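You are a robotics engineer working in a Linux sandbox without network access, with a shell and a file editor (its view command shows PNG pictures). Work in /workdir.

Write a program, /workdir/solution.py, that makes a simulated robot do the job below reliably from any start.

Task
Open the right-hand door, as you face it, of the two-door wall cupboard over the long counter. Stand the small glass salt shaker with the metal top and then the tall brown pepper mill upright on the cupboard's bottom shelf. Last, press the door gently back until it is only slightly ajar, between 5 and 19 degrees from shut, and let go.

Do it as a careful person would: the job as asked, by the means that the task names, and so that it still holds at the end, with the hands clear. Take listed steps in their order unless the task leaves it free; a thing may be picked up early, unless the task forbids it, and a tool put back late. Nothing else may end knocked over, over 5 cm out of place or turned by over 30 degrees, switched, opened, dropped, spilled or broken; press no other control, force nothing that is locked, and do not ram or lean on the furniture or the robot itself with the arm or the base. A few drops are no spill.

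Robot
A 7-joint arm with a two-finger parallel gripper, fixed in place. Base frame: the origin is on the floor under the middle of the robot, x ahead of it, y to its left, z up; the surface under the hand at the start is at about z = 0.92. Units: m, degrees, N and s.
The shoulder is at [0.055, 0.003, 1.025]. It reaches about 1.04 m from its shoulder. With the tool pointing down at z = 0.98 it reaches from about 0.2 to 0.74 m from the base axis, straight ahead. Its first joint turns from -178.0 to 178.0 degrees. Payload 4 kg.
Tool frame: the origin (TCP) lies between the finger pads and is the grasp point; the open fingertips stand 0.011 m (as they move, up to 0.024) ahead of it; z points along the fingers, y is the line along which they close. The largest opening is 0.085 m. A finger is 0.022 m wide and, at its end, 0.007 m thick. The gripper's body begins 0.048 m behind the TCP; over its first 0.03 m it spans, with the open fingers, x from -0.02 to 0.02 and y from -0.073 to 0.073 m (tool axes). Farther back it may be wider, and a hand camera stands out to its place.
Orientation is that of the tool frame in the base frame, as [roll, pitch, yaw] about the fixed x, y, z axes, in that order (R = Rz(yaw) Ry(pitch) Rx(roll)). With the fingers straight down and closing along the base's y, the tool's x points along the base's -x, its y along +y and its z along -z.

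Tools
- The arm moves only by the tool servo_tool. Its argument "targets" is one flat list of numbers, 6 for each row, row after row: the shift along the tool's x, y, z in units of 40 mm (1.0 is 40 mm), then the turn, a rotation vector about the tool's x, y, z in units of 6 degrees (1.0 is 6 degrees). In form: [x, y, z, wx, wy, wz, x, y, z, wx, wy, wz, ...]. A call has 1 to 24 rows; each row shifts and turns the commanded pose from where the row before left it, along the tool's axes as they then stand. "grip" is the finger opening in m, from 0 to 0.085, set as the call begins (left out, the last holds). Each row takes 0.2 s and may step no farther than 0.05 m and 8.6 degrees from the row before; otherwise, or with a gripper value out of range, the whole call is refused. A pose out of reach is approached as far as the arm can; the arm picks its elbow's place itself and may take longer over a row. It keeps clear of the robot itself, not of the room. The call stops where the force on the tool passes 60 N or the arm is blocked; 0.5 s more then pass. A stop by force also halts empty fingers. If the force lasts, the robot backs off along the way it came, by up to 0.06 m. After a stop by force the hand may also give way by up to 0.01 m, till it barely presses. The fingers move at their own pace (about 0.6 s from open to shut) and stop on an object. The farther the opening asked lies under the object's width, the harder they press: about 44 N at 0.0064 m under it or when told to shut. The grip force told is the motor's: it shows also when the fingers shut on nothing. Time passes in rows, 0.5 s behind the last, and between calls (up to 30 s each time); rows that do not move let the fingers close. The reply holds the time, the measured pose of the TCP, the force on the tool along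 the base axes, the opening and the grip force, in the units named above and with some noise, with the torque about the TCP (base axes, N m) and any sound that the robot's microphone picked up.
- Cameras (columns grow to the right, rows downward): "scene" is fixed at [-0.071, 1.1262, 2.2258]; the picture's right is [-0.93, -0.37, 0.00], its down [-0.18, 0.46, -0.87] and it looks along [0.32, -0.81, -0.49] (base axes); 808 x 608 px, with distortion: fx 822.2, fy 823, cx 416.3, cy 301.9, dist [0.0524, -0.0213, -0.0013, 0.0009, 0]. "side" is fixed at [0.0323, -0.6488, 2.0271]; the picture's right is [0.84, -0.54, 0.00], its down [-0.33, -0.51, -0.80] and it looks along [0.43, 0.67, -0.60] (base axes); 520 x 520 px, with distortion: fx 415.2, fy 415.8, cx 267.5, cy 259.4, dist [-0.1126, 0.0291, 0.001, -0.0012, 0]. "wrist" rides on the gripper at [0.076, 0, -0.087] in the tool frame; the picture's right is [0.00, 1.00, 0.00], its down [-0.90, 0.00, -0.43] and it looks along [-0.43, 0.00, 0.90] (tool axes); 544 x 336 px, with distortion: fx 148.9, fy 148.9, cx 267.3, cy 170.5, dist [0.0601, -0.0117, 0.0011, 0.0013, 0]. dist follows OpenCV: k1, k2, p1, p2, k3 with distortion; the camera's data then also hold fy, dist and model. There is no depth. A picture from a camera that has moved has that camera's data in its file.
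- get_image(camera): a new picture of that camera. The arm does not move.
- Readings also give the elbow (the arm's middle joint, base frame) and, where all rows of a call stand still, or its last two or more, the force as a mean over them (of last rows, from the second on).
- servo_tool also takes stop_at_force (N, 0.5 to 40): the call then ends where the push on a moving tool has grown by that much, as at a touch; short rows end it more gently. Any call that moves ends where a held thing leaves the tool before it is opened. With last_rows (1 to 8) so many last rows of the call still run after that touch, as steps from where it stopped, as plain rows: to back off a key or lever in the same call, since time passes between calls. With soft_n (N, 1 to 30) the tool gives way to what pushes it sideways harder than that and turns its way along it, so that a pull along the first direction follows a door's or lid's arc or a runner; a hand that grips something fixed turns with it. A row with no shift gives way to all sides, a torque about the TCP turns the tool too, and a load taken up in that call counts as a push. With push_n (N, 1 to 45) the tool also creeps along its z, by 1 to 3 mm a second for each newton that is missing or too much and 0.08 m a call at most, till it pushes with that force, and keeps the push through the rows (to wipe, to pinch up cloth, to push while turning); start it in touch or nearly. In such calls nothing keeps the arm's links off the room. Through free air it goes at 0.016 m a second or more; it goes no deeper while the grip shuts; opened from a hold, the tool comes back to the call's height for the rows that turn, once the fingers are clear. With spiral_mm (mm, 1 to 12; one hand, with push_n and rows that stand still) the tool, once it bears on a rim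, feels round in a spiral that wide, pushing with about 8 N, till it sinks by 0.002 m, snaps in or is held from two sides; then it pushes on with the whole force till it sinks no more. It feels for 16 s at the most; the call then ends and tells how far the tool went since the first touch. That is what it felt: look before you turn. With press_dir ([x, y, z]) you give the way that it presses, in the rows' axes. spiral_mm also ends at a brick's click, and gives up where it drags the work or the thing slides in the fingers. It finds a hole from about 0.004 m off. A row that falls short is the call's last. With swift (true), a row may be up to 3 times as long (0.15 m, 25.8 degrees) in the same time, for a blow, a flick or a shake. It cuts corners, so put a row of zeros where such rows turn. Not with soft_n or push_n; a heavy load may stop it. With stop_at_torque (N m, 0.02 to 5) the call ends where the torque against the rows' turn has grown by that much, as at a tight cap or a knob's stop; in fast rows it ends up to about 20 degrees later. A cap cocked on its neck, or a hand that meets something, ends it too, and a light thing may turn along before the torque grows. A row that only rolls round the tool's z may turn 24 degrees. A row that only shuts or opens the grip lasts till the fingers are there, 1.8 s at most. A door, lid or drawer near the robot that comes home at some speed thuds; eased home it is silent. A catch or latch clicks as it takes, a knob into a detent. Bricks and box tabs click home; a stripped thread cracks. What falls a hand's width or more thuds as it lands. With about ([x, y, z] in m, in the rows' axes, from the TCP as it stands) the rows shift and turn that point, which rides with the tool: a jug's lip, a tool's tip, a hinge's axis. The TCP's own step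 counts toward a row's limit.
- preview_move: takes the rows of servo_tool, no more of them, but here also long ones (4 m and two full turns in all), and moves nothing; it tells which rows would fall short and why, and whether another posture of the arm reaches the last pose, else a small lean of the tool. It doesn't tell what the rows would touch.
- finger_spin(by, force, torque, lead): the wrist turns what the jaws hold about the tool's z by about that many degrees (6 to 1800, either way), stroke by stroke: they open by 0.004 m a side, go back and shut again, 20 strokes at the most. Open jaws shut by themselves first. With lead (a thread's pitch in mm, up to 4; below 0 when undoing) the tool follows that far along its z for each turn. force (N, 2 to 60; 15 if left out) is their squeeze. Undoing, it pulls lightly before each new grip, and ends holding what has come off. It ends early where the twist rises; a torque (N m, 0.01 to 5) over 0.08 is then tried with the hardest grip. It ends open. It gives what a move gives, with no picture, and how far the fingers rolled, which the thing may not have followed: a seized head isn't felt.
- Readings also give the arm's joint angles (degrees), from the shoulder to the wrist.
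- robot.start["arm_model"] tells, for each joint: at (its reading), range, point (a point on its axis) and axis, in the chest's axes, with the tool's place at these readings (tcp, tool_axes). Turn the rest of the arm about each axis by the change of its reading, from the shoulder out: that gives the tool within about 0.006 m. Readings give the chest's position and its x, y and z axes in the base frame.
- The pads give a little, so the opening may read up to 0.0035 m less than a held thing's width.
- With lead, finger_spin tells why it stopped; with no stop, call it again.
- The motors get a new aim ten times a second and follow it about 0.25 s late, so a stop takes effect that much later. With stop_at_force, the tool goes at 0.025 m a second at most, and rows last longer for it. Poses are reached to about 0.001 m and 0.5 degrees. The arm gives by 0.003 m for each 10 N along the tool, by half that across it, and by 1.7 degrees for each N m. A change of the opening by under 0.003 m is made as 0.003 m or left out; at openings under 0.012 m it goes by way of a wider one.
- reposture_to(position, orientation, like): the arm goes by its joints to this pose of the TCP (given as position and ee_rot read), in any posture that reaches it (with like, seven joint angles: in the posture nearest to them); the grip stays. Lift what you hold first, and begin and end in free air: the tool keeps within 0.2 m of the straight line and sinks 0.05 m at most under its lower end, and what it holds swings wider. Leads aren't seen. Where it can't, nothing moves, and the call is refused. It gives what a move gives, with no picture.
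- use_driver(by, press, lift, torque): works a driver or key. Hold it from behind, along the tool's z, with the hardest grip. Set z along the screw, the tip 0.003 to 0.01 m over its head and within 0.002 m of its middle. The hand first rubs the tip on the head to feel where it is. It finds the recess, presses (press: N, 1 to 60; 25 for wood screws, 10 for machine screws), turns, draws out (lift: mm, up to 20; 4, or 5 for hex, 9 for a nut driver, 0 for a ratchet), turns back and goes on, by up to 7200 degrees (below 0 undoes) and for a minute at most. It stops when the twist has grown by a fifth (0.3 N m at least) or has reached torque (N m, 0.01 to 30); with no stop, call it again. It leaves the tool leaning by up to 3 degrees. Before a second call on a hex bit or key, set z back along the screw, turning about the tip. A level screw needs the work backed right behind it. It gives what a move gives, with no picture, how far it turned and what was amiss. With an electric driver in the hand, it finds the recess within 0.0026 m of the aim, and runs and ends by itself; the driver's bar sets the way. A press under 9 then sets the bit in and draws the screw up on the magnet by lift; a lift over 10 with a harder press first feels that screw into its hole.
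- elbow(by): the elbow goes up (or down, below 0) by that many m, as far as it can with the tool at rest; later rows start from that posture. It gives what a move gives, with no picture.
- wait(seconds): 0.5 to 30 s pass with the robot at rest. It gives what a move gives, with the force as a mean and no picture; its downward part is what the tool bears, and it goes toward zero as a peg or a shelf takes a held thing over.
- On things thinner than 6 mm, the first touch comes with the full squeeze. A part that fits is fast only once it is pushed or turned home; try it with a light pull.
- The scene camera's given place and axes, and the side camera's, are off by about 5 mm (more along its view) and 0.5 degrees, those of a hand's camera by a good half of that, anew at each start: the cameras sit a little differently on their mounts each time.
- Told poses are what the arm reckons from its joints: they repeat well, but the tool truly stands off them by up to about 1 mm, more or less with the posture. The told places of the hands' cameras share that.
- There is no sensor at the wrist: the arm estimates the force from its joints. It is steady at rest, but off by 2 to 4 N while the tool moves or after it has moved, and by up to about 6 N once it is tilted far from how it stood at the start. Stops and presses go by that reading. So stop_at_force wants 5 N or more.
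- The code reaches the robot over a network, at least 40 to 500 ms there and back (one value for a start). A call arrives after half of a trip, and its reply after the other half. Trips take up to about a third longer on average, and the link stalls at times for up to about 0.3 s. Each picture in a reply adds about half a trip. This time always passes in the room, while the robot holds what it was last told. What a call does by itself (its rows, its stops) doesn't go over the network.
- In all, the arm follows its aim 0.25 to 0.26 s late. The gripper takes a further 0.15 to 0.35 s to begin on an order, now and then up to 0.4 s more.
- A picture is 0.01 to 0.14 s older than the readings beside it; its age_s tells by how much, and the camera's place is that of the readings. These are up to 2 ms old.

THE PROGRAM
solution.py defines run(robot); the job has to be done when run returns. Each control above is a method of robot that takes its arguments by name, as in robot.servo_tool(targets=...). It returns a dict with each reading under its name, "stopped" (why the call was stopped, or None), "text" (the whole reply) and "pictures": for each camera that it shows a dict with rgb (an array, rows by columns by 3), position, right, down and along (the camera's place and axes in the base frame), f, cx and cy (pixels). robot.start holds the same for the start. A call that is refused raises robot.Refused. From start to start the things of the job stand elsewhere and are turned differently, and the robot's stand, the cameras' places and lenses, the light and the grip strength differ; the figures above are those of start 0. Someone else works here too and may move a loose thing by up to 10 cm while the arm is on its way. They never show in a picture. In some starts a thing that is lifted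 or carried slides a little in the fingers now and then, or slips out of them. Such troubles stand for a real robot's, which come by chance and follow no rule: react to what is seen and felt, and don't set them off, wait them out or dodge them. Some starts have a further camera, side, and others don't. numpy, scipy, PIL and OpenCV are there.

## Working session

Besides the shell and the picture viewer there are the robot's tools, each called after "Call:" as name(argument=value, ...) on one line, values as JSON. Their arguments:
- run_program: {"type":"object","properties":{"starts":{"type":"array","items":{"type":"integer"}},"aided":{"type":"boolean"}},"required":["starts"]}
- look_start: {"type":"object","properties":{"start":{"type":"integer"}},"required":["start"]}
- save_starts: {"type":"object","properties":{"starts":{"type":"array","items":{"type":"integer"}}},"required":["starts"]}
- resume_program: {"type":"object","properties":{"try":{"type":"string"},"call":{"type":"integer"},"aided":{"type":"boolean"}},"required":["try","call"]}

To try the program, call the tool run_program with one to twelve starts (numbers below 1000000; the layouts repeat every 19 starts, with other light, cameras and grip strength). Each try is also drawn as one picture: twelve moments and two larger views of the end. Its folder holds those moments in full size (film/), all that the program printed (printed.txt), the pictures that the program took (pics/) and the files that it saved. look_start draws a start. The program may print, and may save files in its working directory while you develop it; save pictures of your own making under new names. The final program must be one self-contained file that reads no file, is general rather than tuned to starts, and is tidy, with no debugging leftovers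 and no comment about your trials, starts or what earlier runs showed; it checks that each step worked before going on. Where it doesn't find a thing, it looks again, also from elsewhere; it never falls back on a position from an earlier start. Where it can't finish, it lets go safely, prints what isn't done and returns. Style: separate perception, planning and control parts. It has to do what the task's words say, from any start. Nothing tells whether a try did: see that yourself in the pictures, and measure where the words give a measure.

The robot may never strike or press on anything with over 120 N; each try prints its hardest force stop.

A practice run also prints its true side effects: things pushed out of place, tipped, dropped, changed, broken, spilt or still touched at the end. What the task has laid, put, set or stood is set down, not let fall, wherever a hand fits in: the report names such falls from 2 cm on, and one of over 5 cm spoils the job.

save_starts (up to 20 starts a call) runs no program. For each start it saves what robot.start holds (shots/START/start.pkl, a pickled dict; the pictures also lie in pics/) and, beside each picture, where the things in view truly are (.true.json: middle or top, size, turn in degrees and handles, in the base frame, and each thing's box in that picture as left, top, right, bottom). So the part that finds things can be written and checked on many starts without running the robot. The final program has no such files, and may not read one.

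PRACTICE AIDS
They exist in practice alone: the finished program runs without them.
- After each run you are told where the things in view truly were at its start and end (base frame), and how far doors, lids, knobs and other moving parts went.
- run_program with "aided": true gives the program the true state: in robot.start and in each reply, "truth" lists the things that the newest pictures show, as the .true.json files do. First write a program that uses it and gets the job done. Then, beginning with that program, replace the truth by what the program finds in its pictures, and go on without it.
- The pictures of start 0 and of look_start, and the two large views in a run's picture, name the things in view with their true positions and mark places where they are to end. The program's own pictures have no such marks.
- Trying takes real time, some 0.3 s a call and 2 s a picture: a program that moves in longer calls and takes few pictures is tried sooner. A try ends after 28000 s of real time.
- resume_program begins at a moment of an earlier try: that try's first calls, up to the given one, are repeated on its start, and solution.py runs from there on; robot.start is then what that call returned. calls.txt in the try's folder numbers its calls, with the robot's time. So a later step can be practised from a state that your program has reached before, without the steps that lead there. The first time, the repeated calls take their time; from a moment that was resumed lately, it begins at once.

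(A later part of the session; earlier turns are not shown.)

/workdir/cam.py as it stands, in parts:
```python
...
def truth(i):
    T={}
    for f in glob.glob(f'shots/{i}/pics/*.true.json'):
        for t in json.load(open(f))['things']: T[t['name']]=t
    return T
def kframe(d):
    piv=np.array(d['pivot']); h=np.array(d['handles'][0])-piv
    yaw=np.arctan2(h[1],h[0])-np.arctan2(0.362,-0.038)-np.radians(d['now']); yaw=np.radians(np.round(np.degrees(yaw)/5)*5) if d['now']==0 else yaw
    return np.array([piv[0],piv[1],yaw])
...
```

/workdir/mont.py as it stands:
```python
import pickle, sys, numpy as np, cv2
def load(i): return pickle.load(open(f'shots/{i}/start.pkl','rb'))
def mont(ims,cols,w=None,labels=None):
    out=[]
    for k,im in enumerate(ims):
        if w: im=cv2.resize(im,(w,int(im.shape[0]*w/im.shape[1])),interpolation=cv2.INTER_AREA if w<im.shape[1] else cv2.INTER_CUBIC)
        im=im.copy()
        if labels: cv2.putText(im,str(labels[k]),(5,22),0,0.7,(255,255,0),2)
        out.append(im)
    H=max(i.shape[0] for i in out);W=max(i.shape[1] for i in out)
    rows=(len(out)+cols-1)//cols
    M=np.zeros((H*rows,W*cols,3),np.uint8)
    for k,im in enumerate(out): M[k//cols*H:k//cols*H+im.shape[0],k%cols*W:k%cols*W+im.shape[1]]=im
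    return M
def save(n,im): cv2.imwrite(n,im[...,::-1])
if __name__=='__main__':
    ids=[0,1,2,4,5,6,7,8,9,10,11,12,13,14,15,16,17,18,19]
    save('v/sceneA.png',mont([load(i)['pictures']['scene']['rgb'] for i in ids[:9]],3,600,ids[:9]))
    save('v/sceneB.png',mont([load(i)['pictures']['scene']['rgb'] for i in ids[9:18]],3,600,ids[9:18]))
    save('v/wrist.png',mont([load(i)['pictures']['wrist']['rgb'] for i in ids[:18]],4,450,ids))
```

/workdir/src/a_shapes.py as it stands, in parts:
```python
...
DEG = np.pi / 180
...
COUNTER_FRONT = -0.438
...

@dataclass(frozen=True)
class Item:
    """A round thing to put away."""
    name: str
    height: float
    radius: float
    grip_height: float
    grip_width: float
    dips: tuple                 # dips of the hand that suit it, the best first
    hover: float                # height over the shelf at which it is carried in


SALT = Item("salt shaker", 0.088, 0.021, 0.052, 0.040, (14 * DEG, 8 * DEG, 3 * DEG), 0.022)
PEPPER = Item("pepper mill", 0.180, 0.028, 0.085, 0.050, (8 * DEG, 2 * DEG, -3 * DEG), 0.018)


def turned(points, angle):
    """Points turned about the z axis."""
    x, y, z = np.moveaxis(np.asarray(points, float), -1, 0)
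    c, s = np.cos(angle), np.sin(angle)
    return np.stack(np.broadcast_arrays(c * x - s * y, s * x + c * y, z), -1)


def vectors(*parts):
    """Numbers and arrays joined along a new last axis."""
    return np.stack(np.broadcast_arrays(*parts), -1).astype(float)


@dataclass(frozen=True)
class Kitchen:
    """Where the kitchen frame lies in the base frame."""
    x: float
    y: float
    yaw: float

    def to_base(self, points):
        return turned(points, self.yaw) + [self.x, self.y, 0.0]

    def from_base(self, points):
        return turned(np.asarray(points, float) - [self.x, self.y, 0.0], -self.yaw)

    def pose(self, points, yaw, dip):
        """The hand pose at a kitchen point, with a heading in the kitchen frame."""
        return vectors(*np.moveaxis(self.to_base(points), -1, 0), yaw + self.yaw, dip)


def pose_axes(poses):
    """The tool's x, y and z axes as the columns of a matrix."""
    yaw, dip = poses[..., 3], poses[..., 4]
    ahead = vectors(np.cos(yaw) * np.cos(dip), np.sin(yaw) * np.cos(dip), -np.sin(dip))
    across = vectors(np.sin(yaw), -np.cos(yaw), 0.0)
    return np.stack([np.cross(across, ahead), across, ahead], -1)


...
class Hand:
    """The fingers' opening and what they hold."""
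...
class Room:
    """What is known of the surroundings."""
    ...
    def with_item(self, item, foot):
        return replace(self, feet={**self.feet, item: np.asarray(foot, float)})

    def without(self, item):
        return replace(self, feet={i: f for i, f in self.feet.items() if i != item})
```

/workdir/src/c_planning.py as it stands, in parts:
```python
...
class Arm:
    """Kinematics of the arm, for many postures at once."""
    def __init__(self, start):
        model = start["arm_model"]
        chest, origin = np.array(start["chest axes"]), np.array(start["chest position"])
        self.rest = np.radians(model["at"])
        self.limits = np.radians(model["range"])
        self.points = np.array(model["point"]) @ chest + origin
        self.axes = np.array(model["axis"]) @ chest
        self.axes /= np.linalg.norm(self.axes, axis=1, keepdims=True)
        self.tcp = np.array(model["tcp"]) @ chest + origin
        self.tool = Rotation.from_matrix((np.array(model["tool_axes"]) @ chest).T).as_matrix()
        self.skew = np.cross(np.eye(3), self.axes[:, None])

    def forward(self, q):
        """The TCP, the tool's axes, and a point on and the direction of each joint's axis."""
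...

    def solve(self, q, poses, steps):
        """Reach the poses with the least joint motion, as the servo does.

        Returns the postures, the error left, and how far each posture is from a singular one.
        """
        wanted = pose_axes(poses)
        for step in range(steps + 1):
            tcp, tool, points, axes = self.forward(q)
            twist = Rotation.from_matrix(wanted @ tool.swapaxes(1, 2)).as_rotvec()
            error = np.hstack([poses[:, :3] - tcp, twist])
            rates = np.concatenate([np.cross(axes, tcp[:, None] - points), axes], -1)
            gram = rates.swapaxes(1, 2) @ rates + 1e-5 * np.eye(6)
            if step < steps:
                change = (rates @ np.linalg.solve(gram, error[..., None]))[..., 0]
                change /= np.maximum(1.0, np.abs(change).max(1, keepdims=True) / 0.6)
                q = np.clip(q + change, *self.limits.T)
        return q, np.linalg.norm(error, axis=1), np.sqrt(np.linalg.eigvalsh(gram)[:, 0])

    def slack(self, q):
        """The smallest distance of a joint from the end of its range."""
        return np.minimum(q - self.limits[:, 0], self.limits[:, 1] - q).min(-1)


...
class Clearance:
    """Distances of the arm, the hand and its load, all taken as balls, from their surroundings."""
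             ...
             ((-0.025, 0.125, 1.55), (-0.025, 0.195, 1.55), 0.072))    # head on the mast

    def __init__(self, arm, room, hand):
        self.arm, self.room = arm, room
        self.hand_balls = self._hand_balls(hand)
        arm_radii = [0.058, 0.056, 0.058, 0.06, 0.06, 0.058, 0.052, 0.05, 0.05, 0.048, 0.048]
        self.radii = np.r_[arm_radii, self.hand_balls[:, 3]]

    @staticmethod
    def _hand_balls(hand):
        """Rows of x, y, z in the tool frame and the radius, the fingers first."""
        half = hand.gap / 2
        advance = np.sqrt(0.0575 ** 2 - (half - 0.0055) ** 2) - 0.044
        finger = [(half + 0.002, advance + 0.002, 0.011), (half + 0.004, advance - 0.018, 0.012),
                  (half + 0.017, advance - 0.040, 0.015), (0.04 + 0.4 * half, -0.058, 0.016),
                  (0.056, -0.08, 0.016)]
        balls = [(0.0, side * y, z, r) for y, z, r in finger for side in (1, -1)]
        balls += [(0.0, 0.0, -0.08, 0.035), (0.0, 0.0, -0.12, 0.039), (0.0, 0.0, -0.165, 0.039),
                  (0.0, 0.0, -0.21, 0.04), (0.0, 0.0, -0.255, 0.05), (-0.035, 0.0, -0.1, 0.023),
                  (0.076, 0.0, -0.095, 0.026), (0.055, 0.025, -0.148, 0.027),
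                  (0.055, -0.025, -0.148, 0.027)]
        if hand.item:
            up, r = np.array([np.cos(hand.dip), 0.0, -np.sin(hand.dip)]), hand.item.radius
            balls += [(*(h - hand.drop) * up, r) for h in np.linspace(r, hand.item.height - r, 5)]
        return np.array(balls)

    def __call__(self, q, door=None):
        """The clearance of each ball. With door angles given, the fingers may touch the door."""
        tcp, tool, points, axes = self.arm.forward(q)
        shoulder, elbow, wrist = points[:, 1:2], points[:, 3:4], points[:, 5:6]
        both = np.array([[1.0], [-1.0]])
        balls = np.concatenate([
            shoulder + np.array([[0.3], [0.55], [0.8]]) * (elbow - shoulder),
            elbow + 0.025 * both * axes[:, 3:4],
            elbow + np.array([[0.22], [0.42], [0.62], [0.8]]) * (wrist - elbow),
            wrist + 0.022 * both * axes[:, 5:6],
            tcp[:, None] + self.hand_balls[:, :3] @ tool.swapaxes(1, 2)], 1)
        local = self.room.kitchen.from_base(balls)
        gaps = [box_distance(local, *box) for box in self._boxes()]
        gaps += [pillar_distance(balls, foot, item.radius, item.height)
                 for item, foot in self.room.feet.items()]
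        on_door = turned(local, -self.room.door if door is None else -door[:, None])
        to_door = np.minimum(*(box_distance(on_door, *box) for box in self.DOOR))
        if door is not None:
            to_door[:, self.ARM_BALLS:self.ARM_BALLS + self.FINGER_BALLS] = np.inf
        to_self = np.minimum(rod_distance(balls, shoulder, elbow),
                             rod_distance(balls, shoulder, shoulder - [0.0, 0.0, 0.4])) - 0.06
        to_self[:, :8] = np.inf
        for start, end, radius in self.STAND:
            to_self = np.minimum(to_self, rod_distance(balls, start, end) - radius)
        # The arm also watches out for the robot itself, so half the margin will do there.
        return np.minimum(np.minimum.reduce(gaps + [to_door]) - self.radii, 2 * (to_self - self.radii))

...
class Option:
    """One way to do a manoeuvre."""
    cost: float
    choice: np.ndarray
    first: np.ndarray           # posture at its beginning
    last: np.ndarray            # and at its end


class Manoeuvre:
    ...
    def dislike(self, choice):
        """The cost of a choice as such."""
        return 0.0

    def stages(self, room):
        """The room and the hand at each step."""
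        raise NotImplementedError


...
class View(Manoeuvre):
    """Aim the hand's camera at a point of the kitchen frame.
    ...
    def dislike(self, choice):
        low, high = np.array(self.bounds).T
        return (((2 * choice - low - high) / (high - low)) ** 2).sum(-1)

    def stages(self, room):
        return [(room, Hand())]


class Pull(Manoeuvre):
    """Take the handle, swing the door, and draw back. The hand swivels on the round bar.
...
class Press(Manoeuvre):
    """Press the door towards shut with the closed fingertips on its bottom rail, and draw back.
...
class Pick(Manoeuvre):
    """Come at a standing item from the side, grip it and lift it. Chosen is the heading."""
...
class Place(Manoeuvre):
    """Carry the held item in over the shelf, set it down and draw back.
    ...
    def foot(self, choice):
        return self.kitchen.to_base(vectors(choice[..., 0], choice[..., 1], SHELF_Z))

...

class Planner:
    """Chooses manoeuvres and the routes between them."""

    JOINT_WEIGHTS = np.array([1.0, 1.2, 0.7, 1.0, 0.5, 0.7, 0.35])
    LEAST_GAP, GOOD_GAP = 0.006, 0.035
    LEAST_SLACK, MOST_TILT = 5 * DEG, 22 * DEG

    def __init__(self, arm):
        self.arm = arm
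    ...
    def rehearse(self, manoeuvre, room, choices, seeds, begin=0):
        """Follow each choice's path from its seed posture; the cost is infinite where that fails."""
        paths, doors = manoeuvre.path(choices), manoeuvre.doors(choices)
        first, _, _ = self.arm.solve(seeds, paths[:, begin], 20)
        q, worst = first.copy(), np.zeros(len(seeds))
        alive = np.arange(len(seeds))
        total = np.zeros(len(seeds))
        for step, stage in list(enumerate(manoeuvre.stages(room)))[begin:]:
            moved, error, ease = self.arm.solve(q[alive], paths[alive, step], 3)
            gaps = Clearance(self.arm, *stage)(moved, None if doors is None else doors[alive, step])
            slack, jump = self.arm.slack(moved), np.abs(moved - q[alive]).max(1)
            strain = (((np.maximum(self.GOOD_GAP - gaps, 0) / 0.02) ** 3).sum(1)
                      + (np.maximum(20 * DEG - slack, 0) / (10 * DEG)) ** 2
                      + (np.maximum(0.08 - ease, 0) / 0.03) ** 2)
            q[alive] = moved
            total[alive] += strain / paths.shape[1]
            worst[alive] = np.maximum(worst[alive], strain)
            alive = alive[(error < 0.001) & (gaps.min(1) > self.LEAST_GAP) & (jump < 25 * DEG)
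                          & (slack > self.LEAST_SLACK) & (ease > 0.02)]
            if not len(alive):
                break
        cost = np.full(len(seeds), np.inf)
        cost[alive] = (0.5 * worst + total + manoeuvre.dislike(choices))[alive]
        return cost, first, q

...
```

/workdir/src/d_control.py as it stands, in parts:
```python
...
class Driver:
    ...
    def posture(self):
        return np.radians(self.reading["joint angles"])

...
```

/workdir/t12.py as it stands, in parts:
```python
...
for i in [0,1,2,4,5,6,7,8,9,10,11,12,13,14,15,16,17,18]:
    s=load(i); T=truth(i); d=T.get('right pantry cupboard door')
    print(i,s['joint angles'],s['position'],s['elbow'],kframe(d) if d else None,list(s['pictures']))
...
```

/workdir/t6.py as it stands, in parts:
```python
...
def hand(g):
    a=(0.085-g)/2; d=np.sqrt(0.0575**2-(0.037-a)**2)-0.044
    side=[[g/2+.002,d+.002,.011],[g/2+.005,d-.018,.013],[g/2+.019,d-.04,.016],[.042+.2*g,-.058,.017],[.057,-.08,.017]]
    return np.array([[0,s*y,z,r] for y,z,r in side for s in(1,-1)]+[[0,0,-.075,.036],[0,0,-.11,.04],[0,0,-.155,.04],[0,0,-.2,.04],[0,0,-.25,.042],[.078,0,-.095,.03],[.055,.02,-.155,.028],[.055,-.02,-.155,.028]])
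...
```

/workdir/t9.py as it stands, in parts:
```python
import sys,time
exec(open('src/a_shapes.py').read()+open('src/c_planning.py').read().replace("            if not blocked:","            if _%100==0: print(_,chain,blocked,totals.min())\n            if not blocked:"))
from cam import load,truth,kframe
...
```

```bash
cd /workdir && cp src/c_planning.py old_c_planning.txt && cp src/d_control.py old_d_control.txt && python - <<'EOF'
s=open('src/c_planning.py').read()
a=s.index('class Planner:')
s=s[:a]+'''@dataclass
class Plan:
    """A way to a manoeuvre, and the choice made for it."""
    cost: float
    manoeuvre: Manoeuvre
    choice: np.ndarray
    legs: np.ndarray            # rows: a pose to go straight to, then a height for the elbow (or NaN)
    last: np.ndarray            # the posture at the manoeuvre's end
    origin: int = 0             # which of the given beginnings it sets out from

    @property
    def path(self):
        return self.manoeuvre.path(self.choice)


@dataclass
class Trials:
    """Many motions rehearsed side by side. One that fails gets an infinite cost."""
    q: np.ndarray
    pose: np.ndarray
    cost: np.ndarray
    origin: np.ndarray
    legs: np.ndarray

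    @classmethod
    def begin(cls, postures, poses, costs=0.0):
        q, poses = np.atleast_2d(postures, poses)
        return cls(q.copy(), poses.copy(), np.zeros(len(q)) + costs, np.arange(len(q)), np.zeros((len(q), 0, 6)))

    def __getitem__(self, index):
        return Trials(*(values[index] for values in vars(self).values()))

    @property
    def alive(self):
        return np.isfinite(self.cost)


class Rehearsal:
    """Works out what the arm will do on its way to a manoeuvre and in it, and what that costs."""

    LEAST_GAP, TRAVEL_GAP, GOOD_GAP = 0.006, 0.018, 0.035
    LEAST_SLACK, TRAVEL_SLACK = 5 * DEG, 10 * DEG

    def __init__(self, arm, room, hand, manoeuvre, postures):
        self.arm, self.room, self.hand, self.manoeuvre = arm, room, hand, manoeuvre
        self.clearance = Clearance(arm, room, hand)
        self.effort = 2.0 if hand.item else 1.0
        # A way may begin in a tighter spot than it would choose.
        self.least_gaps = np.minimum(self.TRAVEL_GAP, self.clearance(arm.forward(postures)).min(0) - 0.003)
        self.least_slack = min(self.TRAVEL_SLACK, arm.slack(postures).min() - 2 * DEG)

    def _step(self, trials, index, q, poses, clearance, door=None, travelling=True):
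        """Move some trials on to poses near by; returns how strained they are there."""
        q, links, error, ease = self.arm.solve(q, poses, 2)
        gaps, slack = clearance(links, door), self.arm.slack(q)
        good = (error < 0.002) & (ease > 0.02) & (np.abs(q - trials.q[index]).max(1) < 25 * DEG)
        if travelling:
            good &= (gaps > self.least_gaps).all(1) & (slack > self.least_slack)
            gaps = gaps - 0.015
        else:
            good &= (gaps.min(1) > self.LEAST_GAP) & (slack > self.LEAST_SLACK)
        trials.q[index], trials.pose[index] = q, poses
        trials.cost[index[~good]] = np.inf
        return (((np.maximum(self.GOOD_GAP - gaps, 0) / 0.02) ** 3).sum(1)
                + (np.maximum(22 * DEG - slack, 0) / (10 * DEG)) ** 2
                + (np.maximum(0.08 - ease, 0) / 0.03) ** 2)

    def travel(self, trials, legs):
        """Add a leg to each trial."""
        trials.legs = np.concatenate([trials.legs, legs[:, None]], 1)
        self._glide(trials, legs[:, :5])
        self._swivel(trials, legs[:, 5])

    def _glide(self, trials, ends):
        begins, span = trials.pose.copy(), ends - trials.pose
        trials.cost += self.effort * (travel_cost(span) + 0.1)
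        counts = np.ceil(np.maximum(np.linalg.norm(span[:, :3], axis=1) / 0.045,
                                    np.linalg.norm(span[:, 3:], axis=1) / (9 * DEG)))
        for step in range(1, int(counts.max()) + 1):
            index = np.flatnonzero(trials.alive & (counts >= step))
            if not len(index):
                break
            poses = begins[index] + span[index] * (step / counts[index, None])
            strain = self._step(trials, index, trials.q[index], poses, self.clearance)
            if self.hand.item:      # a load is carried over the counter rather than the floor
                strain += np.maximum(COUNTER_FRONT + 0.15 - self.room.kitchen.from_base(poses[:, :3])[:, 0], 0) / 0.05
            trials.cost[index] += 0.15 * strain

    def _swivel(self, trials, heights):
        index = np.flatnonzero(trials.alive & np.isfinite(heights))
        trials.cost[index] += 0.25 * self.effort
        for _ in range(24):
            height, direction, rate = self.arm.swivel(trials.q[index])
            rise = heights[index] - height
            busy = np.abs(rise) > 0.004
            trials.cost[index[busy & (rate < 0.008)]] = np.inf
            busy &= trials.alive[index]
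            index, turn = index[busy], np.clip(rise[busy] / rate[busy], -0.2, 0.2)
            if not len(index):
                return
            moved = trials.q[index] + turn[:, None] * direction[busy]
            strain = self._step(trials, index, moved, trials.pose[index], self.clearance)
            trials.cost[index] += 0.15 * strain + 0.2 * self.effort * np.abs(turn)
        trials.cost[index] = np.inf

    def perform(self, trials, choices, begin=0):
        """Let each trial do the manoeuvre with its choice, from a step on."""
        paths, doors = self.manoeuvre.path(choices), self.manoeuvre.doors(choices)
        worst = np.zeros(len(choices))
        for step, stage in list(enumerate(self.manoeuvre.stages(self.room)))[begin:]:
            index = np.flatnonzero(trials.alive)
            if not len(index):
                break
            strain = self._step(trials, index, trials.q[index], paths[index, step], Clearance(self.arm, *stage),
                                None if doors is None else doors[index, step], travelling=False)
            trials.cost[index] += strain / paths.shape[1]
            worst[index] = np.maximum(worst[index], strain)
        trials.cost += 0.5 * worst + self.manoeuvre.dislike(choices)


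def travel_cost(span):
    return np.linalg.norm(span[..., :3], axis=-1) + 0.25 * np.linalg.norm(span[..., 3:5], axis=-1)


def nearest_turn(angle, near):
    """The angle, give or take whole turns, that lies nearest to another."""
    return near + (angle - near + np.pi) % (2 * np.pi) - np.pi


class Planner:
    """Chooses how to do a manoeuvre and how to get there, by rehearsing many ways."""

    JOINT_WEIGHTS = np.array([1.0, 1.2, 0.7, 1.0, 0.5, 0.7, 0.35])
    VIA_SPREAD = np.array([0.12, 0.12, 0.12, 0.5, 0.35])

    def __init__(self, arm):
        self.arm = arm
        self.random = np.random.default_rng(0)

    def options(self, room, manoeuvre, count=1800):
        """Good ways to do a manoeuvre from unlike postures, however the arm got there; the best first."""
        low, high = np.array(manoeuvre.bounds).T
        rehearsal = Rehearsal(self.arm, room, Hand(), manoeuvre, self.arm.rest[None])
        found = []
        for spread in (0.0, 0.2, 0.1):
            if found:
                parents = self.random.choice(found, count // 3)
                choices = self.random.normal([option.choice for option in parents], spread * (high - low))
                choices = np.clip(choices, low, high)
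                seeds = self.random.normal([option.first for option in parents], 2 * spread)
            else:
                choices = self.random.uniform(low, high, (count, len(low)))
                seeds = self.random.uniform(*self.arm.limits.T, (count, 7))
            poses = manoeuvre.path(choices)[:, 0]
            first = self.arm.solve(seeds, poses, 16)[0]
            trials = Trials.begin(first, poses)
            rehearsal.perform(trials, choices)
            found += [Option(*row) for row in zip(trials.cost, choices, first) if np.isfinite(row[0])]
            found = self._unlike(found, lambda option: option.first, 24)
        return found

    @staticmethod
    def _unlike(candidates, posture, most):
        kept = []
        for candidate in sorted(candidates, key=lambda candidate: candidate.cost):
            if all(np.abs(posture(candidate) - posture(other)).max() > 0.7 for other in kept):
                kept.append(candidate)
                if len(kept) == most:
                    break
        return kept

    def plans(self, room, hand, manoeuvre, options, starts, count=700):
        """Plans that end in unlike postures, the best first. starts are the Trials to set out from."""
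        if not options:
            return []
        rehearsal = Rehearsal(self.arm, room, hand, manoeuvre, starts.q)
        beam, found = starts, []
        for depth in range(6):
            found += self._finish(rehearsal, beam, options, count)
            best = min([plan.cost for plan in found], default=np.inf)
            beam = self._grow(rehearsal, beam, options, count)
            beam = beam[beam.cost + options[0].cost + 1.0 + 0.5 * depth < best]
            if not len(beam.q):
                break
        found = self._unlike(found, lambda plan: plan.last, 8)
        for spread in (0.3, 0.15) if found else ():
            found += self._vary(rehearsal, starts, found[0], spread, count // 3)
            found = self._unlike(found, lambda plan: plan.last, 8)
        return found

    def _aim(self, rehearsal, beam, options, count):
        """Promising pairs of a trial and an option: the trials, and the choices, poses and postures."""
        choices, firsts = (np.array([getattr(option, name) for option in options]) for name in ("choice", "first"))
        goals = np.repeat(rehearsal.manoeuvre.path(choices)[None, :, 0], len(beam.q), 0)
        goals[..., 3] = nearest_turn(goals[..., 3], beam.pose[:, None, 3])
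        costs = (beam.cost[:, None] + [option.cost for option in options]
                 + rehearsal.effort * travel_cost(goals - beam.pose[:, None])
                 + 0.8 * np.linalg.norm((firsts - beam.q[:, None]) * self.JOINT_WEIGHTS, axis=2))
        odds = 1.0 / (0.5 + costs - costs.min()).ravel() ** 3
        trial, option = np.unravel_index(self.random.choice(odds.size, count, p=odds / odds.sum()), costs.shape)
        goals = goals[trial, option]
        long_way = self.random.random(count) < 0.5 * np.abs(goals[:, 3] - beam.pose[trial, 3]) / np.pi - 0.1
        goals[long_way, 3] -= 2 * np.pi * np.sign(goals[:, 3] - beam.pose[trial, 3])[long_way]
        return beam[trial], choices[option], goals, firsts[option]

    def _grow(self, rehearsal, beam, options, count):
        """Trials that go one leg farther, to a pose somewhere towards the manoeuvre."""
        trials, _, goals, _ = self._aim(rehearsal, beam, options, count)
        share, spread = self.random.uniform((-0.1, 0.2), (1.0, 1.6), (count, 2)).T[..., None]
        vias = self.random.normal(trials.pose + share * (goals - trials.pose), spread * self.VIA_SPREAD)
        stay = self.random.random(count) < 0.1
        vias[stay] = trials.pose[stay]
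        heights = self.arm.swivel(trials.q)[0] + self.random.normal(0, 0.1, count)
        heights[~stay & (self.random.random(count) < 0.6)] = np.nan
        rehearsal.travel(trials, np.c_[self._level(rehearsal.hand, vias, trials.pose), heights])
        return trials[trials.alive]

    @staticmethod
    def _level(hand, poses, before):
        """The poses with a held item about upright, or at least no less so than before."""
        if hand.item:
            poses[..., 4] = np.clip(poses[..., 4], hand.dip - 12 * DEG, np.maximum(hand.dip + 12 * DEG, before[..., 4]))
        return poses

    def _finish(self, rehearsal, beam, options, count):
        """Plans in which the trials go straight on to the manoeuvre."""
        trials, choices, goals, firsts = self._aim(rehearsal, beam, options, count)
        choices = self._jitter(rehearsal.manoeuvre, choices, 0.25 * self.random.random((count, 1)) ** 2)
        heights = self.random.normal(self.arm.swivel(firsts)[0], 0.02)
        heights[self.random.random(count) < 0.5] = np.nan
        return self._conclude(rehearsal, trials, np.c_[goals, heights], choices)

    def _jitter(self, manoeuvre, choices, spread):
        low, high = np.array(manoeuvre.bounds).T
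        return np.clip(self.random.normal(choices, spread * (high - low)), low, high)

    def _conclude(self, rehearsal, trials, legs, choices):
        """Plans from trials with a last leg, which is bent to end where the manoeuvre begins."""
        goals = rehearsal.manoeuvre.path(choices)[:, 0]
        goals[:, 3] = nearest_turn(goals[:, 3], legs[:, 3])
        rehearsal.travel(trials, np.c_[goals, legs[:, 5]])
        rehearsal.perform(trials, choices)
        return [Plan(trials.cost[k], rehearsal.manoeuvre, choices[k], trials.legs[k], trials.q[k], trials.origin[k])
                for k in np.flatnonzero(trials.alive)]

    def _vary(self, rehearsal, starts, plan, spread, count):
        """Plans much like the given one; the first that is tried is the plan itself."""
        spread = spread * np.linspace(0, 1, count)[:, None]
        trials = starts[np.full(count, plan.origin)]
        legs = self.random.normal(plan.legs, spread[:, None] * np.r_[self.VIA_SPREAD, 0.1])
        for k in range(len(plan.legs) - 1):
            rehearsal.travel(trials, self._level(rehearsal.hand, legs[:, k], trials.pose))
        return self._conclude(rehearsal, trials, legs[:, -1], self._jitter(plan.manoeuvre, plan.choice, spread / 2))

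    def review(self, room, hand, plan, start, count=1):
        """The plan, or with count > 1 the best one like it, as it goes from start; None if it fails."""
        rehearsal = Rehearsal(self.arm, room, hand, plan.manoeuvre, start.q)
        found = self._vary(rehearsal, start, replace(plan, origin=0), 0.2, count)
        return min(found, key=lambda plan: plan.cost, default=None)
'''
s=s.replace('''    first: np.ndarray           # posture at its beginning
    last: np.ndarray            # and at its end
''','''    first: np.ndarray           # the posture at its beginning
''')
a=s.index('    def solve('); b=s.index('    def slack(')
s=s[:a]+'''    @staticmethod
    def _rates(links):
        """How fast each joint shifts and turns the tool."""
        tcp, _, points, axes = links
        return np.concatenate([np.cross(axes, tcp[:, None] - points), axes], -1)

    def solve(self, q, poses, steps):
        """Reach the poses with the least joint motion, as the servo does.

        Returns the postures, their links, the error left, and how far they are from singular ones.
        """
        wanted = pose_axes(poses)
        for step in range(steps + 1):
            links = self.forward(q)
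            rest = wanted @ links[1].swapaxes(1, 2)
            twist = (rest - rest.swapaxes(1, 2))[:, (2, 0, 1), (1, 2, 0)]
            twist /= np.sqrt(np.maximum(1.0 + np.trace(rest, axis1=1, axis2=2), 1e-6))[:, None]
            error, rates = np.hstack([poses[:, :3] - links[0], twist]), self._rates(links)
            gram = rates.swapaxes(1, 2) @ rates + 1e-5 * np.eye(6)
            if step < steps:
                change = (rates @ np.linalg.solve(gram, error[..., None]))[..., 0]
                change /= np.maximum(1.0, np.abs(change).max(1, keepdims=True) / 0.6)
                q = np.clip(q + change, *self.limits.T)
        return q, links, np.linalg.norm(error, axis=1), np.sqrt(np.linalg.eigvalsh(gram)[:, 0])

    def swivel(self, q):
        """The elbow's height, the joint motion that raises it with the tool at rest, and how fast."""
        links = self.forward(q)
        points, axes = links[2:]
        direction = np.linalg.qr(self._rates(links), mode="complete")[0][..., 6]
        rate = (np.cross(axes[:, :3], points[:, 3:4] - points[:, :3])[..., 2] * direction[:, :3]).sum(1)
        return points[:, 3, 2], direction * np.sign(rate)[:, None], np.abs(rate)

'''+s[b:]
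s=s.replace('''    def __call__(self, q, door=None):''','''    def __call__(self, links, door=None):''').replace('''tcp, tool, points, axes = self.arm.forward(q)
        shoulder''','''tcp, tool, points, axes = links
        shoulder''').replace('''    def __init__(self, arm, room, hand):
        self.arm, self.room = arm, room
        self.hand_balls''','''    def __init__(self, room, hand):
        self.room = room
        self.hand_balls''').replace('Clearance(arm, room, hand)','Clearance(room, hand)').replace('Clearance(self.arm, *stage)','Clearance(*stage)')
open('src/c_planning.py','w').write(s)
EOF
cat > t13.py <<'EOF'
import os; os.environ['OMP_NUM_THREADS']='1'
import sys,time
exec(open('src/a_shapes.py').read()+open('src/c_planning.py').read())
from cam import load,truth,kframe
np.set_printoptions(precision=2,suppress=True,linewidth=220)
V=os.environ.get('V')
def one(i):
    st=load(i); T=truth(i); arm=Arm(st); pl=Planner(arm); K=Kitchen(*kframe(T['right pantry cupboard door']))
    room=Room(K,0.,{it:np.array(T[it.name]['centre'][:2]+[0.92]) for it in(SALT,PEPPER)})
    S=[Trials.begin(np.radians(st['joint angles']),np.r_[st['position'],np.pi,np.pi/2])]; out=[]
    def show(p,t,o): 
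        out.append('%s %.1f/%.1f L%dE%d %.0fs'%(type(p.manoeuvre).__name__[:4],p.cost,o[0].cost,len(p.legs),np.isfinite(p.legs[:,5]).sum(),time.time()-t))
        if V: print(out[-1],p.choice,np.degrees(p.last).round()); print(p.legs)
    def adv(p):
        e=p.path[-1].copy(); S[0]=Trials.begin(p.last,e)
    def go(m,hand=Hand()):
        t=time.time(); o=pl.options(room,m); P=pl.plans(room,hand,m,o,S[0])
        if not P: out.append('FAIL %s %d'%(type(m).__name__,len(o))); raise Trouble
        show(P[0],t,o); adv(P[0]); return P[0]
    try:
        go(View(room,(0,0.4,1.6),(-50*DEG,50*DEG),(-40*DEG,0.),(0.26,0.40)))
        p=go(Pull(room,(70*DEG,100*DEG))); room=replace(room,door=p.choice[0]); out.append('%.0f'%np.degrees(room.door))
        for it in (SALT,PEPPER):
            lane=(0.215,0.32) if it is SALT else (0.09,0.32)
            go(View(room,K.from_base(room.feet[it])+[0,0,0.03],(-130*DEG,130*DEG),(35*DEG,65*DEG),(0.27,0.35)))
            t=time.time(); best=[]
            for dip in it.dips:
                m=Pick(it,room.feet[it],dip); m2=Place(room,m.hand,lane); po=pl.options(room.without(it),m2); op=pl.options(room,m) if po else []
                if op: best.append((op[0].cost+po[0].cost,m,op,m2,po))
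            if not best: out.append('FAIL options'); raise Trouble
            _,m,op,m2,po=min(best,key=lambda b:b[0])
            P=pl.plans(room,Hand(),m,op,S[0])
            if not P: out.append('FAIL pick'); raise Trouble
            t2=time.time(); Q=pl.plans(room.without(it),m.hand,m2,po,Trials.begin([p.last for p in P],[p.path[-1] for p in P],[p.cost for p in P]))
            if not Q: out.append('FAIL place'); raise Trouble
            q=Q[0]; p=P[q.origin]; show(p,t,op); q.cost-=p.cost; show(q,t2,po); adv(q); room=room.with_item(it,m2.foot(q.choice))
        go(Press(room,12*DEG),Hand(0.))
    except Trouble: pass
    print(i,' | '.join(out),flush=True)
for a in sys.argv[1:]: one(int(a))
EOF
V=1 python t13.py 0
```

```text
View 2.6/0.0 L5E0 1s [ 0.35 -0.4   0.31] [ -89.   58. -148.  121.  130.   39.  -85.]
[[ 0.4   0.    1.15  3.81  1.67   nan]
 [ 0.41  0.02  1.09  4.1   1.68   nan]
 [ 0.43 -0.1   1.13  4.37  1.59   nan]
 [ 0.48  0.01  1.14  5.69  1.18   nan]
 [ 0.45  0.    1.48  6.63 -0.4    nan]]
Pull 1.1/1.0 L1E0 2s [ 1.62  0.23 -0.88 -0.46] [ -99.   60. -101.   25.  142.  -93. -128.]
[[ 0.55  0.03  1.55  0.23 -0.46   nan]]
View 1.4/0.0 L2E1 1s [0.51 0.85 0.31] [-144.   13.  -82.   92.  152.  -88.  -87.]
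[[ 0.29 -0.35  1.41  0.53 -0.17  1.31]
 [ 0.31 -0.22  1.18  0.51  0.85   nan]]
Pick 3.0/1.9 L2E1 4s [1.17] [-83.  55. -57.  90. 143. -78. -65.]
[[ 0.41 -0.28  1.16  0.64  0.36  1.37]
 [ 0.45 -0.23  1.02  1.17  0.14   nan]]
Plac 4.6/1.9 L1E0 1s [0.07 0.3  0.04] [-123.  -24.  -66.   60.  101.  -61. -140.]
[[0.65 0.   1.55 0.04 0.14  nan]]
View 1.2/0.0 L1E0 1s [-0.86  0.89  0.31] [ -89.  -62.   -2.  111.  155.  -97. -152.]
[[ 0.2  -0.02  1.19 -0.86  0.89   nan]]
Pick 1.7/0.0 L3E0 4s [0.64] [-124.   43.  -53.  123.  128.  -80.  -41.]
[[ 0.33 -0.23  1.19 -0.91  1.06   nan]
 [ 0.32 -0.42  1.21 -0.05  0.86   nan]
 [ 0.23 -0.23  1.06  0.64 -0.05   nan]]
Plac 4.2/1.6 L2E0 1s [ 0.1   0.18 -0.06] [ -80.   24. -107.   66.   65.   31.  -33.]
[[ 0.65 -0.14  1.27  0.2  -0.23   nan]
 [ 0.65 -0.11  1.58 -0.06 -0.05   nan]]
Pres 2.0/0.3 L3E0 2s [ 0.29 -0.33  0.05 -0.96] [ -65.   64. -106.  117.   35.  -63.   47.]
[[ 0.59 -0.01  1.52 -0.21  0.02   nan]
 [ 0.4  -0.33  1.3   0.17 -0.29   nan]
 [ 0.43 -0.41  1.48  1.29 -0.96   nan]]
0 View 2.6/0.0 L5E0 1s | Pull 1.1/1.0 L1E0 2s | 93 | View 1.4/0.0 L2E1 1s | Pick 3.0/1.9 L2E1 4s | Plac 4.6/1.9 L1E0 1s | View 1.2/0.0 L1E0 1s | Pick 1.7/0.0 L3E0 4s | Plac 4.2/1.6 L2E0 1s | Pres 2.0/0.3 L3E0 2s
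```

```bash
cd /workdir && python - <<'EOF'
s=open('src/c_planning.py').read()
s=s.replace('''        for spread in (0.3, 0.15) if found else ():
            found += self._vary(rehearsal, starts, found[0], spread, count // 3)
''','''        for spread in (0.6, 0.4, 0.2) if found else ():
            best = found[0]
            shorter = [replace(best, legs=np.delete(best.legs, k, 0)) for k in range(len(best.legs) - 1)]
            for plan in [best] + shorter:
                found += self._vary(rehearsal, starts, plan, spread, count // (3 if plan is best else 12))
''')
open('src/c_planning.py','w').write(s)
EOF
(python t13.py 0 1 2 4 5 6 7 8 9 > o1.txt 2>&1 &) ; python t13.py 10 11 12 13 14 15 16 17 18 > o2.txt 2>&1; sleep 15; cat o1.txt o2.txt
```

```text
0 View 2.1/0.0 L2E0 2s | Pull 1.1/0.9 L1E0 2s | 92 | View 1.7/0.0 L2E2 1s | Pick 3.2/1.9 L2E1 5s | Plac 4.1/1.9 L2E0 1s | View 1.8/0.0 L2E1 1s | Pick 1.5/0.0 L1E1 5s | Plac 4.3/1.7 L2E0 1s | Pres 1.7/0.4 L2E0 2s
1 View 2.2/0.0 L3E0 2s | Pull 0.7/0.3 L1E0 2s | 100 | View 1.9/0.0 L2E1 1s | Pick 2.8/1.9 L1E0 4s | Plac 5.2/2.6 L2E0 1s | View 1.7/0.0 L2E1 1s | Pick 1.7/0.4 L2E1 5s | Plac 3.8/2.0 L2E0 1s | Pres 2.8/0.1 L3E1 3s
2 View 2.1/0.0 L3E0 2s | Pull 0.9/0.3 L1E0 2s | 100 | View 1.0/0.0 L1E0 1s | Pick 3.2/1.9 L2E0 5s | Plac 4.7/2.6 L1E0 1s | View 0.9/0.0 L1E0 1s | Pick 1.6/0.3 L2E1 5s | Plac 3.7/1.6 L2E0 1s | Pres 2.0/0.1 L3E0 2s
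4 View 2.5/0.0 L3E0 2s | Pull 2.2/0.4 L2E2 3s | 100 | View 1.4/0.1 L2E0 1s | Pick 1.1/0.4 L1E0 4s | Plac 4.5/2.3 L1E0 1s | View 1.7/0.2 L2E0 1s | Pick 1.1/0.0 L1E1 5s | Plac 4.7/1.8 L2E0 2s | Pres 1.7/0.3 L2E0 2s
5 FAIL View 24
6 View 2.4/0.0 L2E0 2s | Pull 2.0/0.3 L2E2 2s | 99 | View 1.2/0.0 L2E0 1s | Pick 3.4/0.9 L1E0 4s | Plac 5.5/2.6 L1E0 1s | View 1.0/0.0 L1E0 1s | Pick 1.3/0.2 L2E1 5s | Plac 4.2/1.6 L3E0 2s | Pres 1.8/0.1 L2E0 2s
7 View 1.7/0.0 L2E0 1s | Pull 1.8/1.8 L1E0 2s | 88 | View 2.7/0.0 L3E2 2s | Pick 2.2/0.5 L2E1 5s | Plac 3.8/1.5 L1E0 1s | View 0.8/0.0 L1E0 1s | Pick 0.5/0.0 L1E0 4s | Plac 3.0/1.8 L1E0 1s | Pres 2.2/0.4 L2E0 2s
8 View 2.1/0.0 L3E0 2s | Pull 1.2/0.5 L2E1 2s | 100 | View 1.2/0.0 L2E0 1s | Pick 2.4/0.4 L4E0 6s | Plac 4.0/1.4 L2E0 1s | View 1.6/0.0 L2E0 1s | Pick 1.4/0.0 L1E1 5s | Plac 3.8/1.8 L2E0 1s | Pres 2.0/0.5 L2E0 2s
9 View 1.9/0.0 L3E0 2s | Pull 4.8/4.5 L1E0 2s | 80 | View 0.9/0.0 L1E0 1s | Pick 0.5/0.0 L1E0 5s | Plac 4.3/2.1 L1E0 2s | View 1.0/0.0 L1E0 1s | Pick 0.7/0.2 L1E0 4s | Plac 4.2/2.4 L2E0 1s | Pres 3.5/1.4 L3E0 2s
10 View 2.2/0.0 L2E0 2s | Pull 0.6/0.3 L1E0 2s | 100 | View 1.3/0.1 L2E0 1s | Pick 2.9/0.4 L4E0 6s | Plac 3.7/1.4 L1E0 2s | View 2.6/0.0 L2E0 2s | FAIL pick
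11 View 2.7/0.1 L2E1 1s | Pull 1.7/0.4 L2E1 2s | 100 | View 1.6/0.0 L2E0 1s | Pick 2.4/0.4 L4E0 5s | Plac 3.2/1.4 L1E0 1s | View 1.2/0.0 L2E0 1s | Pick 2.1/0.0 L4E0 6s | Plac 3.8/1.8 L1E0 1s | Pres 2.1/0.7 L2E0 2s
12 View 2.4/0.0 L3E0 2s | Pull 1.1/0.3 L1E0 2s | 100 | View 1.5/0.1 L2E0 1s | FAIL pick
13 View 2.4/0.0 L3E0 2s | Pull 1.9/1.8 L1E0 2s | 89 | View 1.2/0.0 L1E0 1s | Pick 1.5/0.4 L2E1 4s | Plac 4.8/2.7 L2E0 1s | View 1.5/0.0 L2E0 1s | Pick 0.5/0.0 L1E0 4s | Plac 4.0/1.7 L1E0 1s | Pres 2.3/0.7 L4E0 2s
14 View 4.5/0.1 L4E1 2s | FAIL Pull 17
15 View 2.6/0.0 L2E1 2s | Pull 1.3/0.3 L2E1 2s | 100 | View 1.3/0.1 L2E0 1s | Pick 2.9/0.6 L4E0 6s | Plac 4.8/2.3 L1E0 1s | View 1.5/0.0 L2E0 1s | Pick 1.7/0.0 L3E0 6s | Plac 4.2/1.8 L2E0 1s | Pres 2.0/0.1 L3E0 2s
16 View 2.0/0.1 L2E0 1s | Pull 0.8/0.3 L1E0 2s | 100 | View 2.1/0.7 L1E0 1s | Pick 3.6/0.5 L3E1 6s | Plac 4.4/1.4 L2E0 1s | View 4.1/1.1 L4E1 2s | Pick 1.4/0.1 L2E1 5s | Plac 6.3/1.6 L3E1 2s | Pres 2.5/0.1 L3E1 2s
17 View 1.9/0.0 L2E0 1s | Pull 1.1/1.0 L1E0 2s | 93 | View 2.0/0.0 L2E0 2s | Pick 1.6/0.3 L2E1 5s | Plac 3.1/1.4 L1E0 1s | View 1.1/0.0 L1E0 1s | Pick 1.0/0.0 L1E1 5s | Plac 3.8/1.8 L2E0 1s | Pres 1.9/0.4 L3E0 2s
18 View 2.4/0.0 L2E0 1s | Pull 1.4/1.1 L1E0 2s | 88 | View 0.9/0.0 L1E0 1s | Pick 2.2/1.6 L1E0 5s | Plac 4.8/2.5 L3E0 2s | View 1.1/0.0 L2E0 1s | Pick 0.7/0.2 L1E0 4s | Plac 4.1/2.0 L1E0 1s | Pres 1.8/0.6 L2E0 2s
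```

```bash
cd /workdir && python - <<'EOF'
s=open('src/c_planning.py').read()
a=s.index('@dataclass\nclass Trials:'); b=s.index('class Rehearsal:')
s=s[:a]+'''@dataclass
class Trials:
    """Many motions rehearsed side by side. One that fails gets an infinite cost."""
    q: np.ndarray
    pose: np.ndarray
    cost: np.ndarray
    origin: np.ndarray
    legs: np.ndarray            # a tuple of them for each trial
    tries: np.ndarray           # how often a search has gone on from each

    @classmethod
    def begin(cls, postures, poses, costs=0.0):
        q, poses = np.atleast_2d(postures, poses)
        legs, zeros = np.empty(len(q), object), np.zeros(len(q))
        legs.fill(())
        return cls(q.copy(), poses.copy(), zeros + costs, np.arange(len(q)), legs, zeros)

    def __getitem__(self, index):
        return Trials(*(values[index] for values in vars(self).values()))

    def __add__(self, other):
        return Trials(*map(np.concatenate, zip(vars(self).values(), vars(other).values())))

    @property
    def alive(self):
        return np.isfinite(self.cost)

    def thinned(self):
        """The cheapest of each group of trials that end in much the same posture."""
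        order = np.argsort(self.cost)
        return self[order[np.unique(np.round(self.q[order] / 0.45), axis=0, return_index=True)[1]]]


'''+s[b:]
s=s.replace('''        trials.legs = np.concatenate([trials.legs, legs[:, None]], 1)
''','''        for k, leg in enumerate(legs):
            trials.legs[k] += (leg,)
''')
s=s.replace('''choices[k], trials.legs[k], trials.q[k], trials.origin[k])
                for k''','''choices[k], np.array(trials.legs[k]), trials.q[k],
                     trials.origin[k]) for k''')
a=s.index('        beam, found = starts, []'); b=s.index('        found = self._unlike(found, lambda plan: plan.last, 8)\n        for spread')
s=s[:a]+'''        tree, found = starts + starts[:0], []
        for growth in range(self.MOST_GROWTHS):
            found += self._finish(rehearsal, tree, options, count)
            best = min([plan.cost for plan in found], default=np.inf)
            if best < starts.cost.min() + options[0].cost + rehearsal.effort * (0.5 + 0.4 * growth):
                break
            tree = (tree + self._grow(rehearsal, tree, options, count)).thinned()
'''+s[b:]
s=s.replace("    VIA_SPREAD =","    MOST_GROWTHS = 30\n    VIA_SPREAD =")
a=s.index('    def _aim('); b=s.index('    @staticmethod\n    def _level')
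s=s[:a]+'''    def _aim(self, rehearsal, tree, options, count):
        """Promising pairs of a trial and an option: the trials, and the choices, poses and postures."""
        choices, firsts = (np.array([getattr(option, name) for option in options]) for name in ("choice", "first"))
        goals = np.repeat(rehearsal.manoeuvre.path(choices)[None, :, 0], len(tree.q), 0)
        goals[..., 3] = nearest_turn(goals[..., 3], tree.pose[:, None, 3])
        costs = ((tree.cost + 0.4 * np.sqrt(tree.tries / 4))[:, None] + [option.cost for option in options]
                 + rehearsal.effort * travel_cost(goals - tree.pose[:, None])
                 + 0.8 * np.linalg.norm((firsts - tree.q[:, None]) * self.JOINT_WEIGHTS, axis=2))
        odds = 1.0 / (0.7 + costs - costs.min()).ravel() ** 4
        trial, option = np.unravel_index(self.random.choice(odds.size, count, p=odds / odds.sum()), costs.shape)
        np.add.at(tree.tries, trial, 1)
        goals = goals[trial, option]
        turn = goals[:, 3] - tree.pose[trial, 3]
        goals[:, 3] -= 2 * np.pi * np.sign(turn) * (self.random.random(count) < 0.5 * np.abs(turn) / np.pi - 0.1)
        return replace(tree[trial], tries=np.zeros(count)), choices[option], goals, firsts[option]

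    def _grow(self, rehearsal, tree, options, count):
        """Trials that go one leg farther, to a pose near by or on the way to the manoeuvre."""
        trials, _, goals, _ = self._aim(rehearsal, tree, options, count)
        share, spread = self.random.uniform((-0.6, 0.2), (1.0, 2.0), (count, 2)).T[..., None]
        vias = self.random.normal(trials.pose + np.maximum(share, 0) * (goals - trials.pose), spread * self.VIA_SPREAD)
        stay = self.random.random(count) < 0.1
        vias[stay] = trials.pose[stay]
        heights = self.arm.swivel(trials.q)[0] + self.random.normal(0, 0.1, count)
        heights[~stay & (self.random.random(count) < 0.6)] = np.nan
        rehearsal.travel(trials, np.c_[self._level(rehearsal.hand, vias, trials.pose), heights])
        return trials[trials.alive]

'''+s[b:]
s=s.replace('def _finish(self, rehearsal, beam,','def _finish(self, rehearsal, tree,').replace('self._aim(rehearsal, beam, options','self._aim(rehearsal, tree, options')
open('src/c_planning.py','w').write(s)
EOF
(python t13.py 5 0 1 2 4 6 7 8 9 > o1.txt 2>&1 &) ; python t13.py 10 11 12 13 14 15 16 17 18 > o2.txt 2>&1; sleep 15; cat o1.txt o2.txt
```

```text
5 View 4.6/0.0 L3E2 5s | Pull 1.7/0.3 L3E1 3s | 100 | View 1.0/0.1 L1E0 1s | FAIL pick
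0 View 2.0/0.0 L3E0 2s | Pull 1.1/1.0 L1E0 2s | 92 | View 1.5/0.0 L2E1 1s | Pick 3.0/1.9 L2E1 5s | Plac 4.4/1.9 L3E0 2s | View 1.5/0.0 L2E1 2s | Pick 1.0/0.0 L2E1 5s | Plac 3.9/1.7 L1E0 1s | Pres 1.7/0.3 L3E0 3s
1 View 2.1/0.0 L3E0 2s | Pull 0.9/0.3 L1E0 2s | 98 | View 0.8/0.0 L1E0 1s | Pick 3.2/1.9 L2E1 5s | Plac 4.8/2.6 L1E0 1s | View 0.8/0.0 L1E0 1s | Pick 1.7/0.4 L2E1 5s | Plac 4.1/2.0 L1E0 1s | Pres 1.8/0.1 L3E0 3s
2 View 2.2/0.0 L3E0 3s | Pull 0.8/0.3 L1E0 2s | 100 | View 1.5/0.0 L2E0 1s | Pick 4.0/1.9 L2E0 5s | Plac 4.8/2.6 L1E0 1s | View 1.8/0.0 L3E0 2s | Pick 1.8/0.3 L1E1 5s | Plac 3.7/1.6 L2E0 1s | Pres 2.6/0.1 L4E1 4s
4 View 2.1/0.0 L2E0 2s | Pull 0.7/0.3 L1E0 2s | 100 | View 1.3/0.0 L2E0 1s | Pick 1.3/0.4 L2E0 4s | Plac 4.8/2.3 L1E0 1s | View 3.3/0.2 L5E1 3s | Pick 1.4/0.0 L2E1 5s | Plac 4.3/1.8 L1E0 1s | Pres 2.0/0.3 L3E0 3s
6 View 2.1/0.0 L3E0 2s | Pull 0.6/0.3 L1E0 2s | 100 | View 2.5/0.0 L2E0 2s | Pick 4.9/0.9 L1E0 6s | Plac 6.0/2.6 L2E0 2s | View 2.1/0.0 L2E0 2s | Pick 1.8/0.2 L2E1 5s | Plac 3.9/1.6 L2E0 2s | Pres 2.1/0.1 L3E1 3s
7 View 1.8/0.0 L2E0 2s | Pull 1.9/1.7 L1E0 2s | 88 | View 2.1/0.0 L3E0 2s | Pick 2.1/0.5 L2E0 5s | Plac 3.8/1.5 L1E0 1s | View 0.8/0.0 L1E0 1s | Pick 0.5/0.0 L1E0 4s | Plac 3.0/1.8 L1E0 1s | Pres 1.9/0.4 L3E0 2s
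8 View 2.1/0.0 L2E0 2s | Pull 0.8/0.5 L1E0 1s | 100 | View 1.2/0.0 L2E0 1s | Pick 2.8/0.4 L3E1 7s | Plac 4.2/1.4 L2E0 1s | View 1.5/0.0 L2E1 1s | Pick 1.1/0.0 L2E1 4s | Plac 3.4/1.8 L1E0 1s | Pres 1.8/0.6 L3E0 2s
9 View 1.9/0.0 L2E0 2s | Pull 4.7/4.5 L1E0 2s | 81 | View 0.9/0.0 L1E0 1s | Pick 0.5/0.0 L1E0 5s | Plac 4.3/2.1 L1E0 2s | View 1.0/0.0 L1E0 1s | Pick 0.7/0.2 L1E0 4s | Plac 4.3/2.4 L2E0 1s | Pres 3.4/1.6 L2E1 2s
10 View 2.6/0.0 L3E0 3s | Pull 0.6/0.3 L1E0 2s | 100 | View 1.4/0.0 L2E0 1s | Pick 3.1/0.8 L3E0 6s | Plac 3.2/1.5 L1E0 1s | View 1.9/0.0 L3E0 2s | Pick 1.1/0.0 L1E1 4s | Plac 4.4/1.8 L2E0 1s | Pres 1.8/0.1 L3E0 3s
11 View 2.1/0.1 L3E0 2s | Pull 0.6/0.5 L1E0 2s | 100 | View 1.4/0.1 L2E0 1s | Pick 2.8/0.9 L4E0 6s | Plac 3.0/1.4 L1E0 1s | View 0.8/0.0 L1E0 1s | Pick 1.7/0.0 L2E1 5s | Plac 3.8/1.8 L1E0 1s | Pres 2.2/0.5 L3E0 3s
12 View 2.1/0.0 L2E0 2s | Pull 1.5/0.4 L2E0 2s | 100 | View 1.2/0.1 L2E0 1s | Pick 3.7/0.5 L4E0 5s | Plac 6.2/3.7 L1E0 1s | View 0.8/0.0 L1E0 1s | Pick 1.1/0.4 L2E0 3s | Plac 4.7/3.4 L1E0 1s | Pres 2.3/0.1 L3E1 3s
13 View 3.0/0.0 L4E0 3s | Pull 1.9/1.7 L1E0 2s | 88 | View 0.9/0.0 L1E0 1s | Pick 1.5/0.4 L2E1 5s | Plac 5.8/2.7 L1E0 1s | View 1.9/0.0 L3E0 2s | Pick 0.5/0.0 L1E0 4s | Plac 4.0/1.7 L1E0 1s | Pres 2.4/0.6 L3E0 3s
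14 View 2.9/0.1 L4E0 3s | Pull 0.8/0.4 L1E0 2s | 100 | View 6.0/1.7 L3E1 4s | Pick 3.0/0.5 L3E1 8s | Plac 5.6/1.4 L2E1 2s | View 2.3/0.1 L2E1 2s | Pick 1.0/0.0 L1E1 5s | Plac 3.9/1.8 L1E0 1s | Pres 2.2/0.5 L3E0 3s
15 View 2.2/0.0 L2E0 2s | Pull 0.7/0.3 L1E0 2s | 100 | View 1.4/0.0 L2E0 1s | Pick 4.3/0.5 L6E0 8s | Plac 5.1/2.3 L2E0 2s | View 1.4/0.0 L2E0 1s | Pick 2.4/0.0 L3E1 6s | Plac 4.6/1.8 L1E0 1s | Pres 4.0/0.2 L6E1 3s
16 View 1.9/0.1 L2E0 2s | Pull 0.7/0.3 L1E0 1s | 100 | View 2.0/0.7 L1E0 1s | Pick 4.4/0.4 L6E3 7s | Plac 6.1/1.4 L2E1 2s | View 4.1/1.3 L2E0 2s | Pick 7.7/0.1 L4E2 10s | Plac 4.9/1.6 L2E0 2s | Pres 2.0/0.1 L3E0 3s
17 View 2.0/0.0 L3E0 3s | Pull 1.2/0.9 L1E0 2s | 90 | View 2.2/0.0 L2E1 2s | Pick 1.4/0.3 L2E1 5s | Plac 3.1/1.4 L1E0 1s | View 1.1/0.0 L1E0 1s | Pick 1.0/0.0 L1E1 5s | Plac 4.0/1.8 L2E0 1s | Pres 1.7/0.5 L2E0 2s
18 View 2.6/0.0 L4E0 3s | Pull 1.5/1.2 L1E0 2s | 88 | View 1.4/0.0 L2E1 1s | Pick 2.1/1.6 L1E0 5s | Plac 5.6/2.4 L2E0 2s | View 1.2/0.0 L2E0 1s | Pick 0.7/0.2 L1E0 4s | Plac 4.0/2.1 L1E0 1s | Pres 2.2/0.4 L2E1 2s
```

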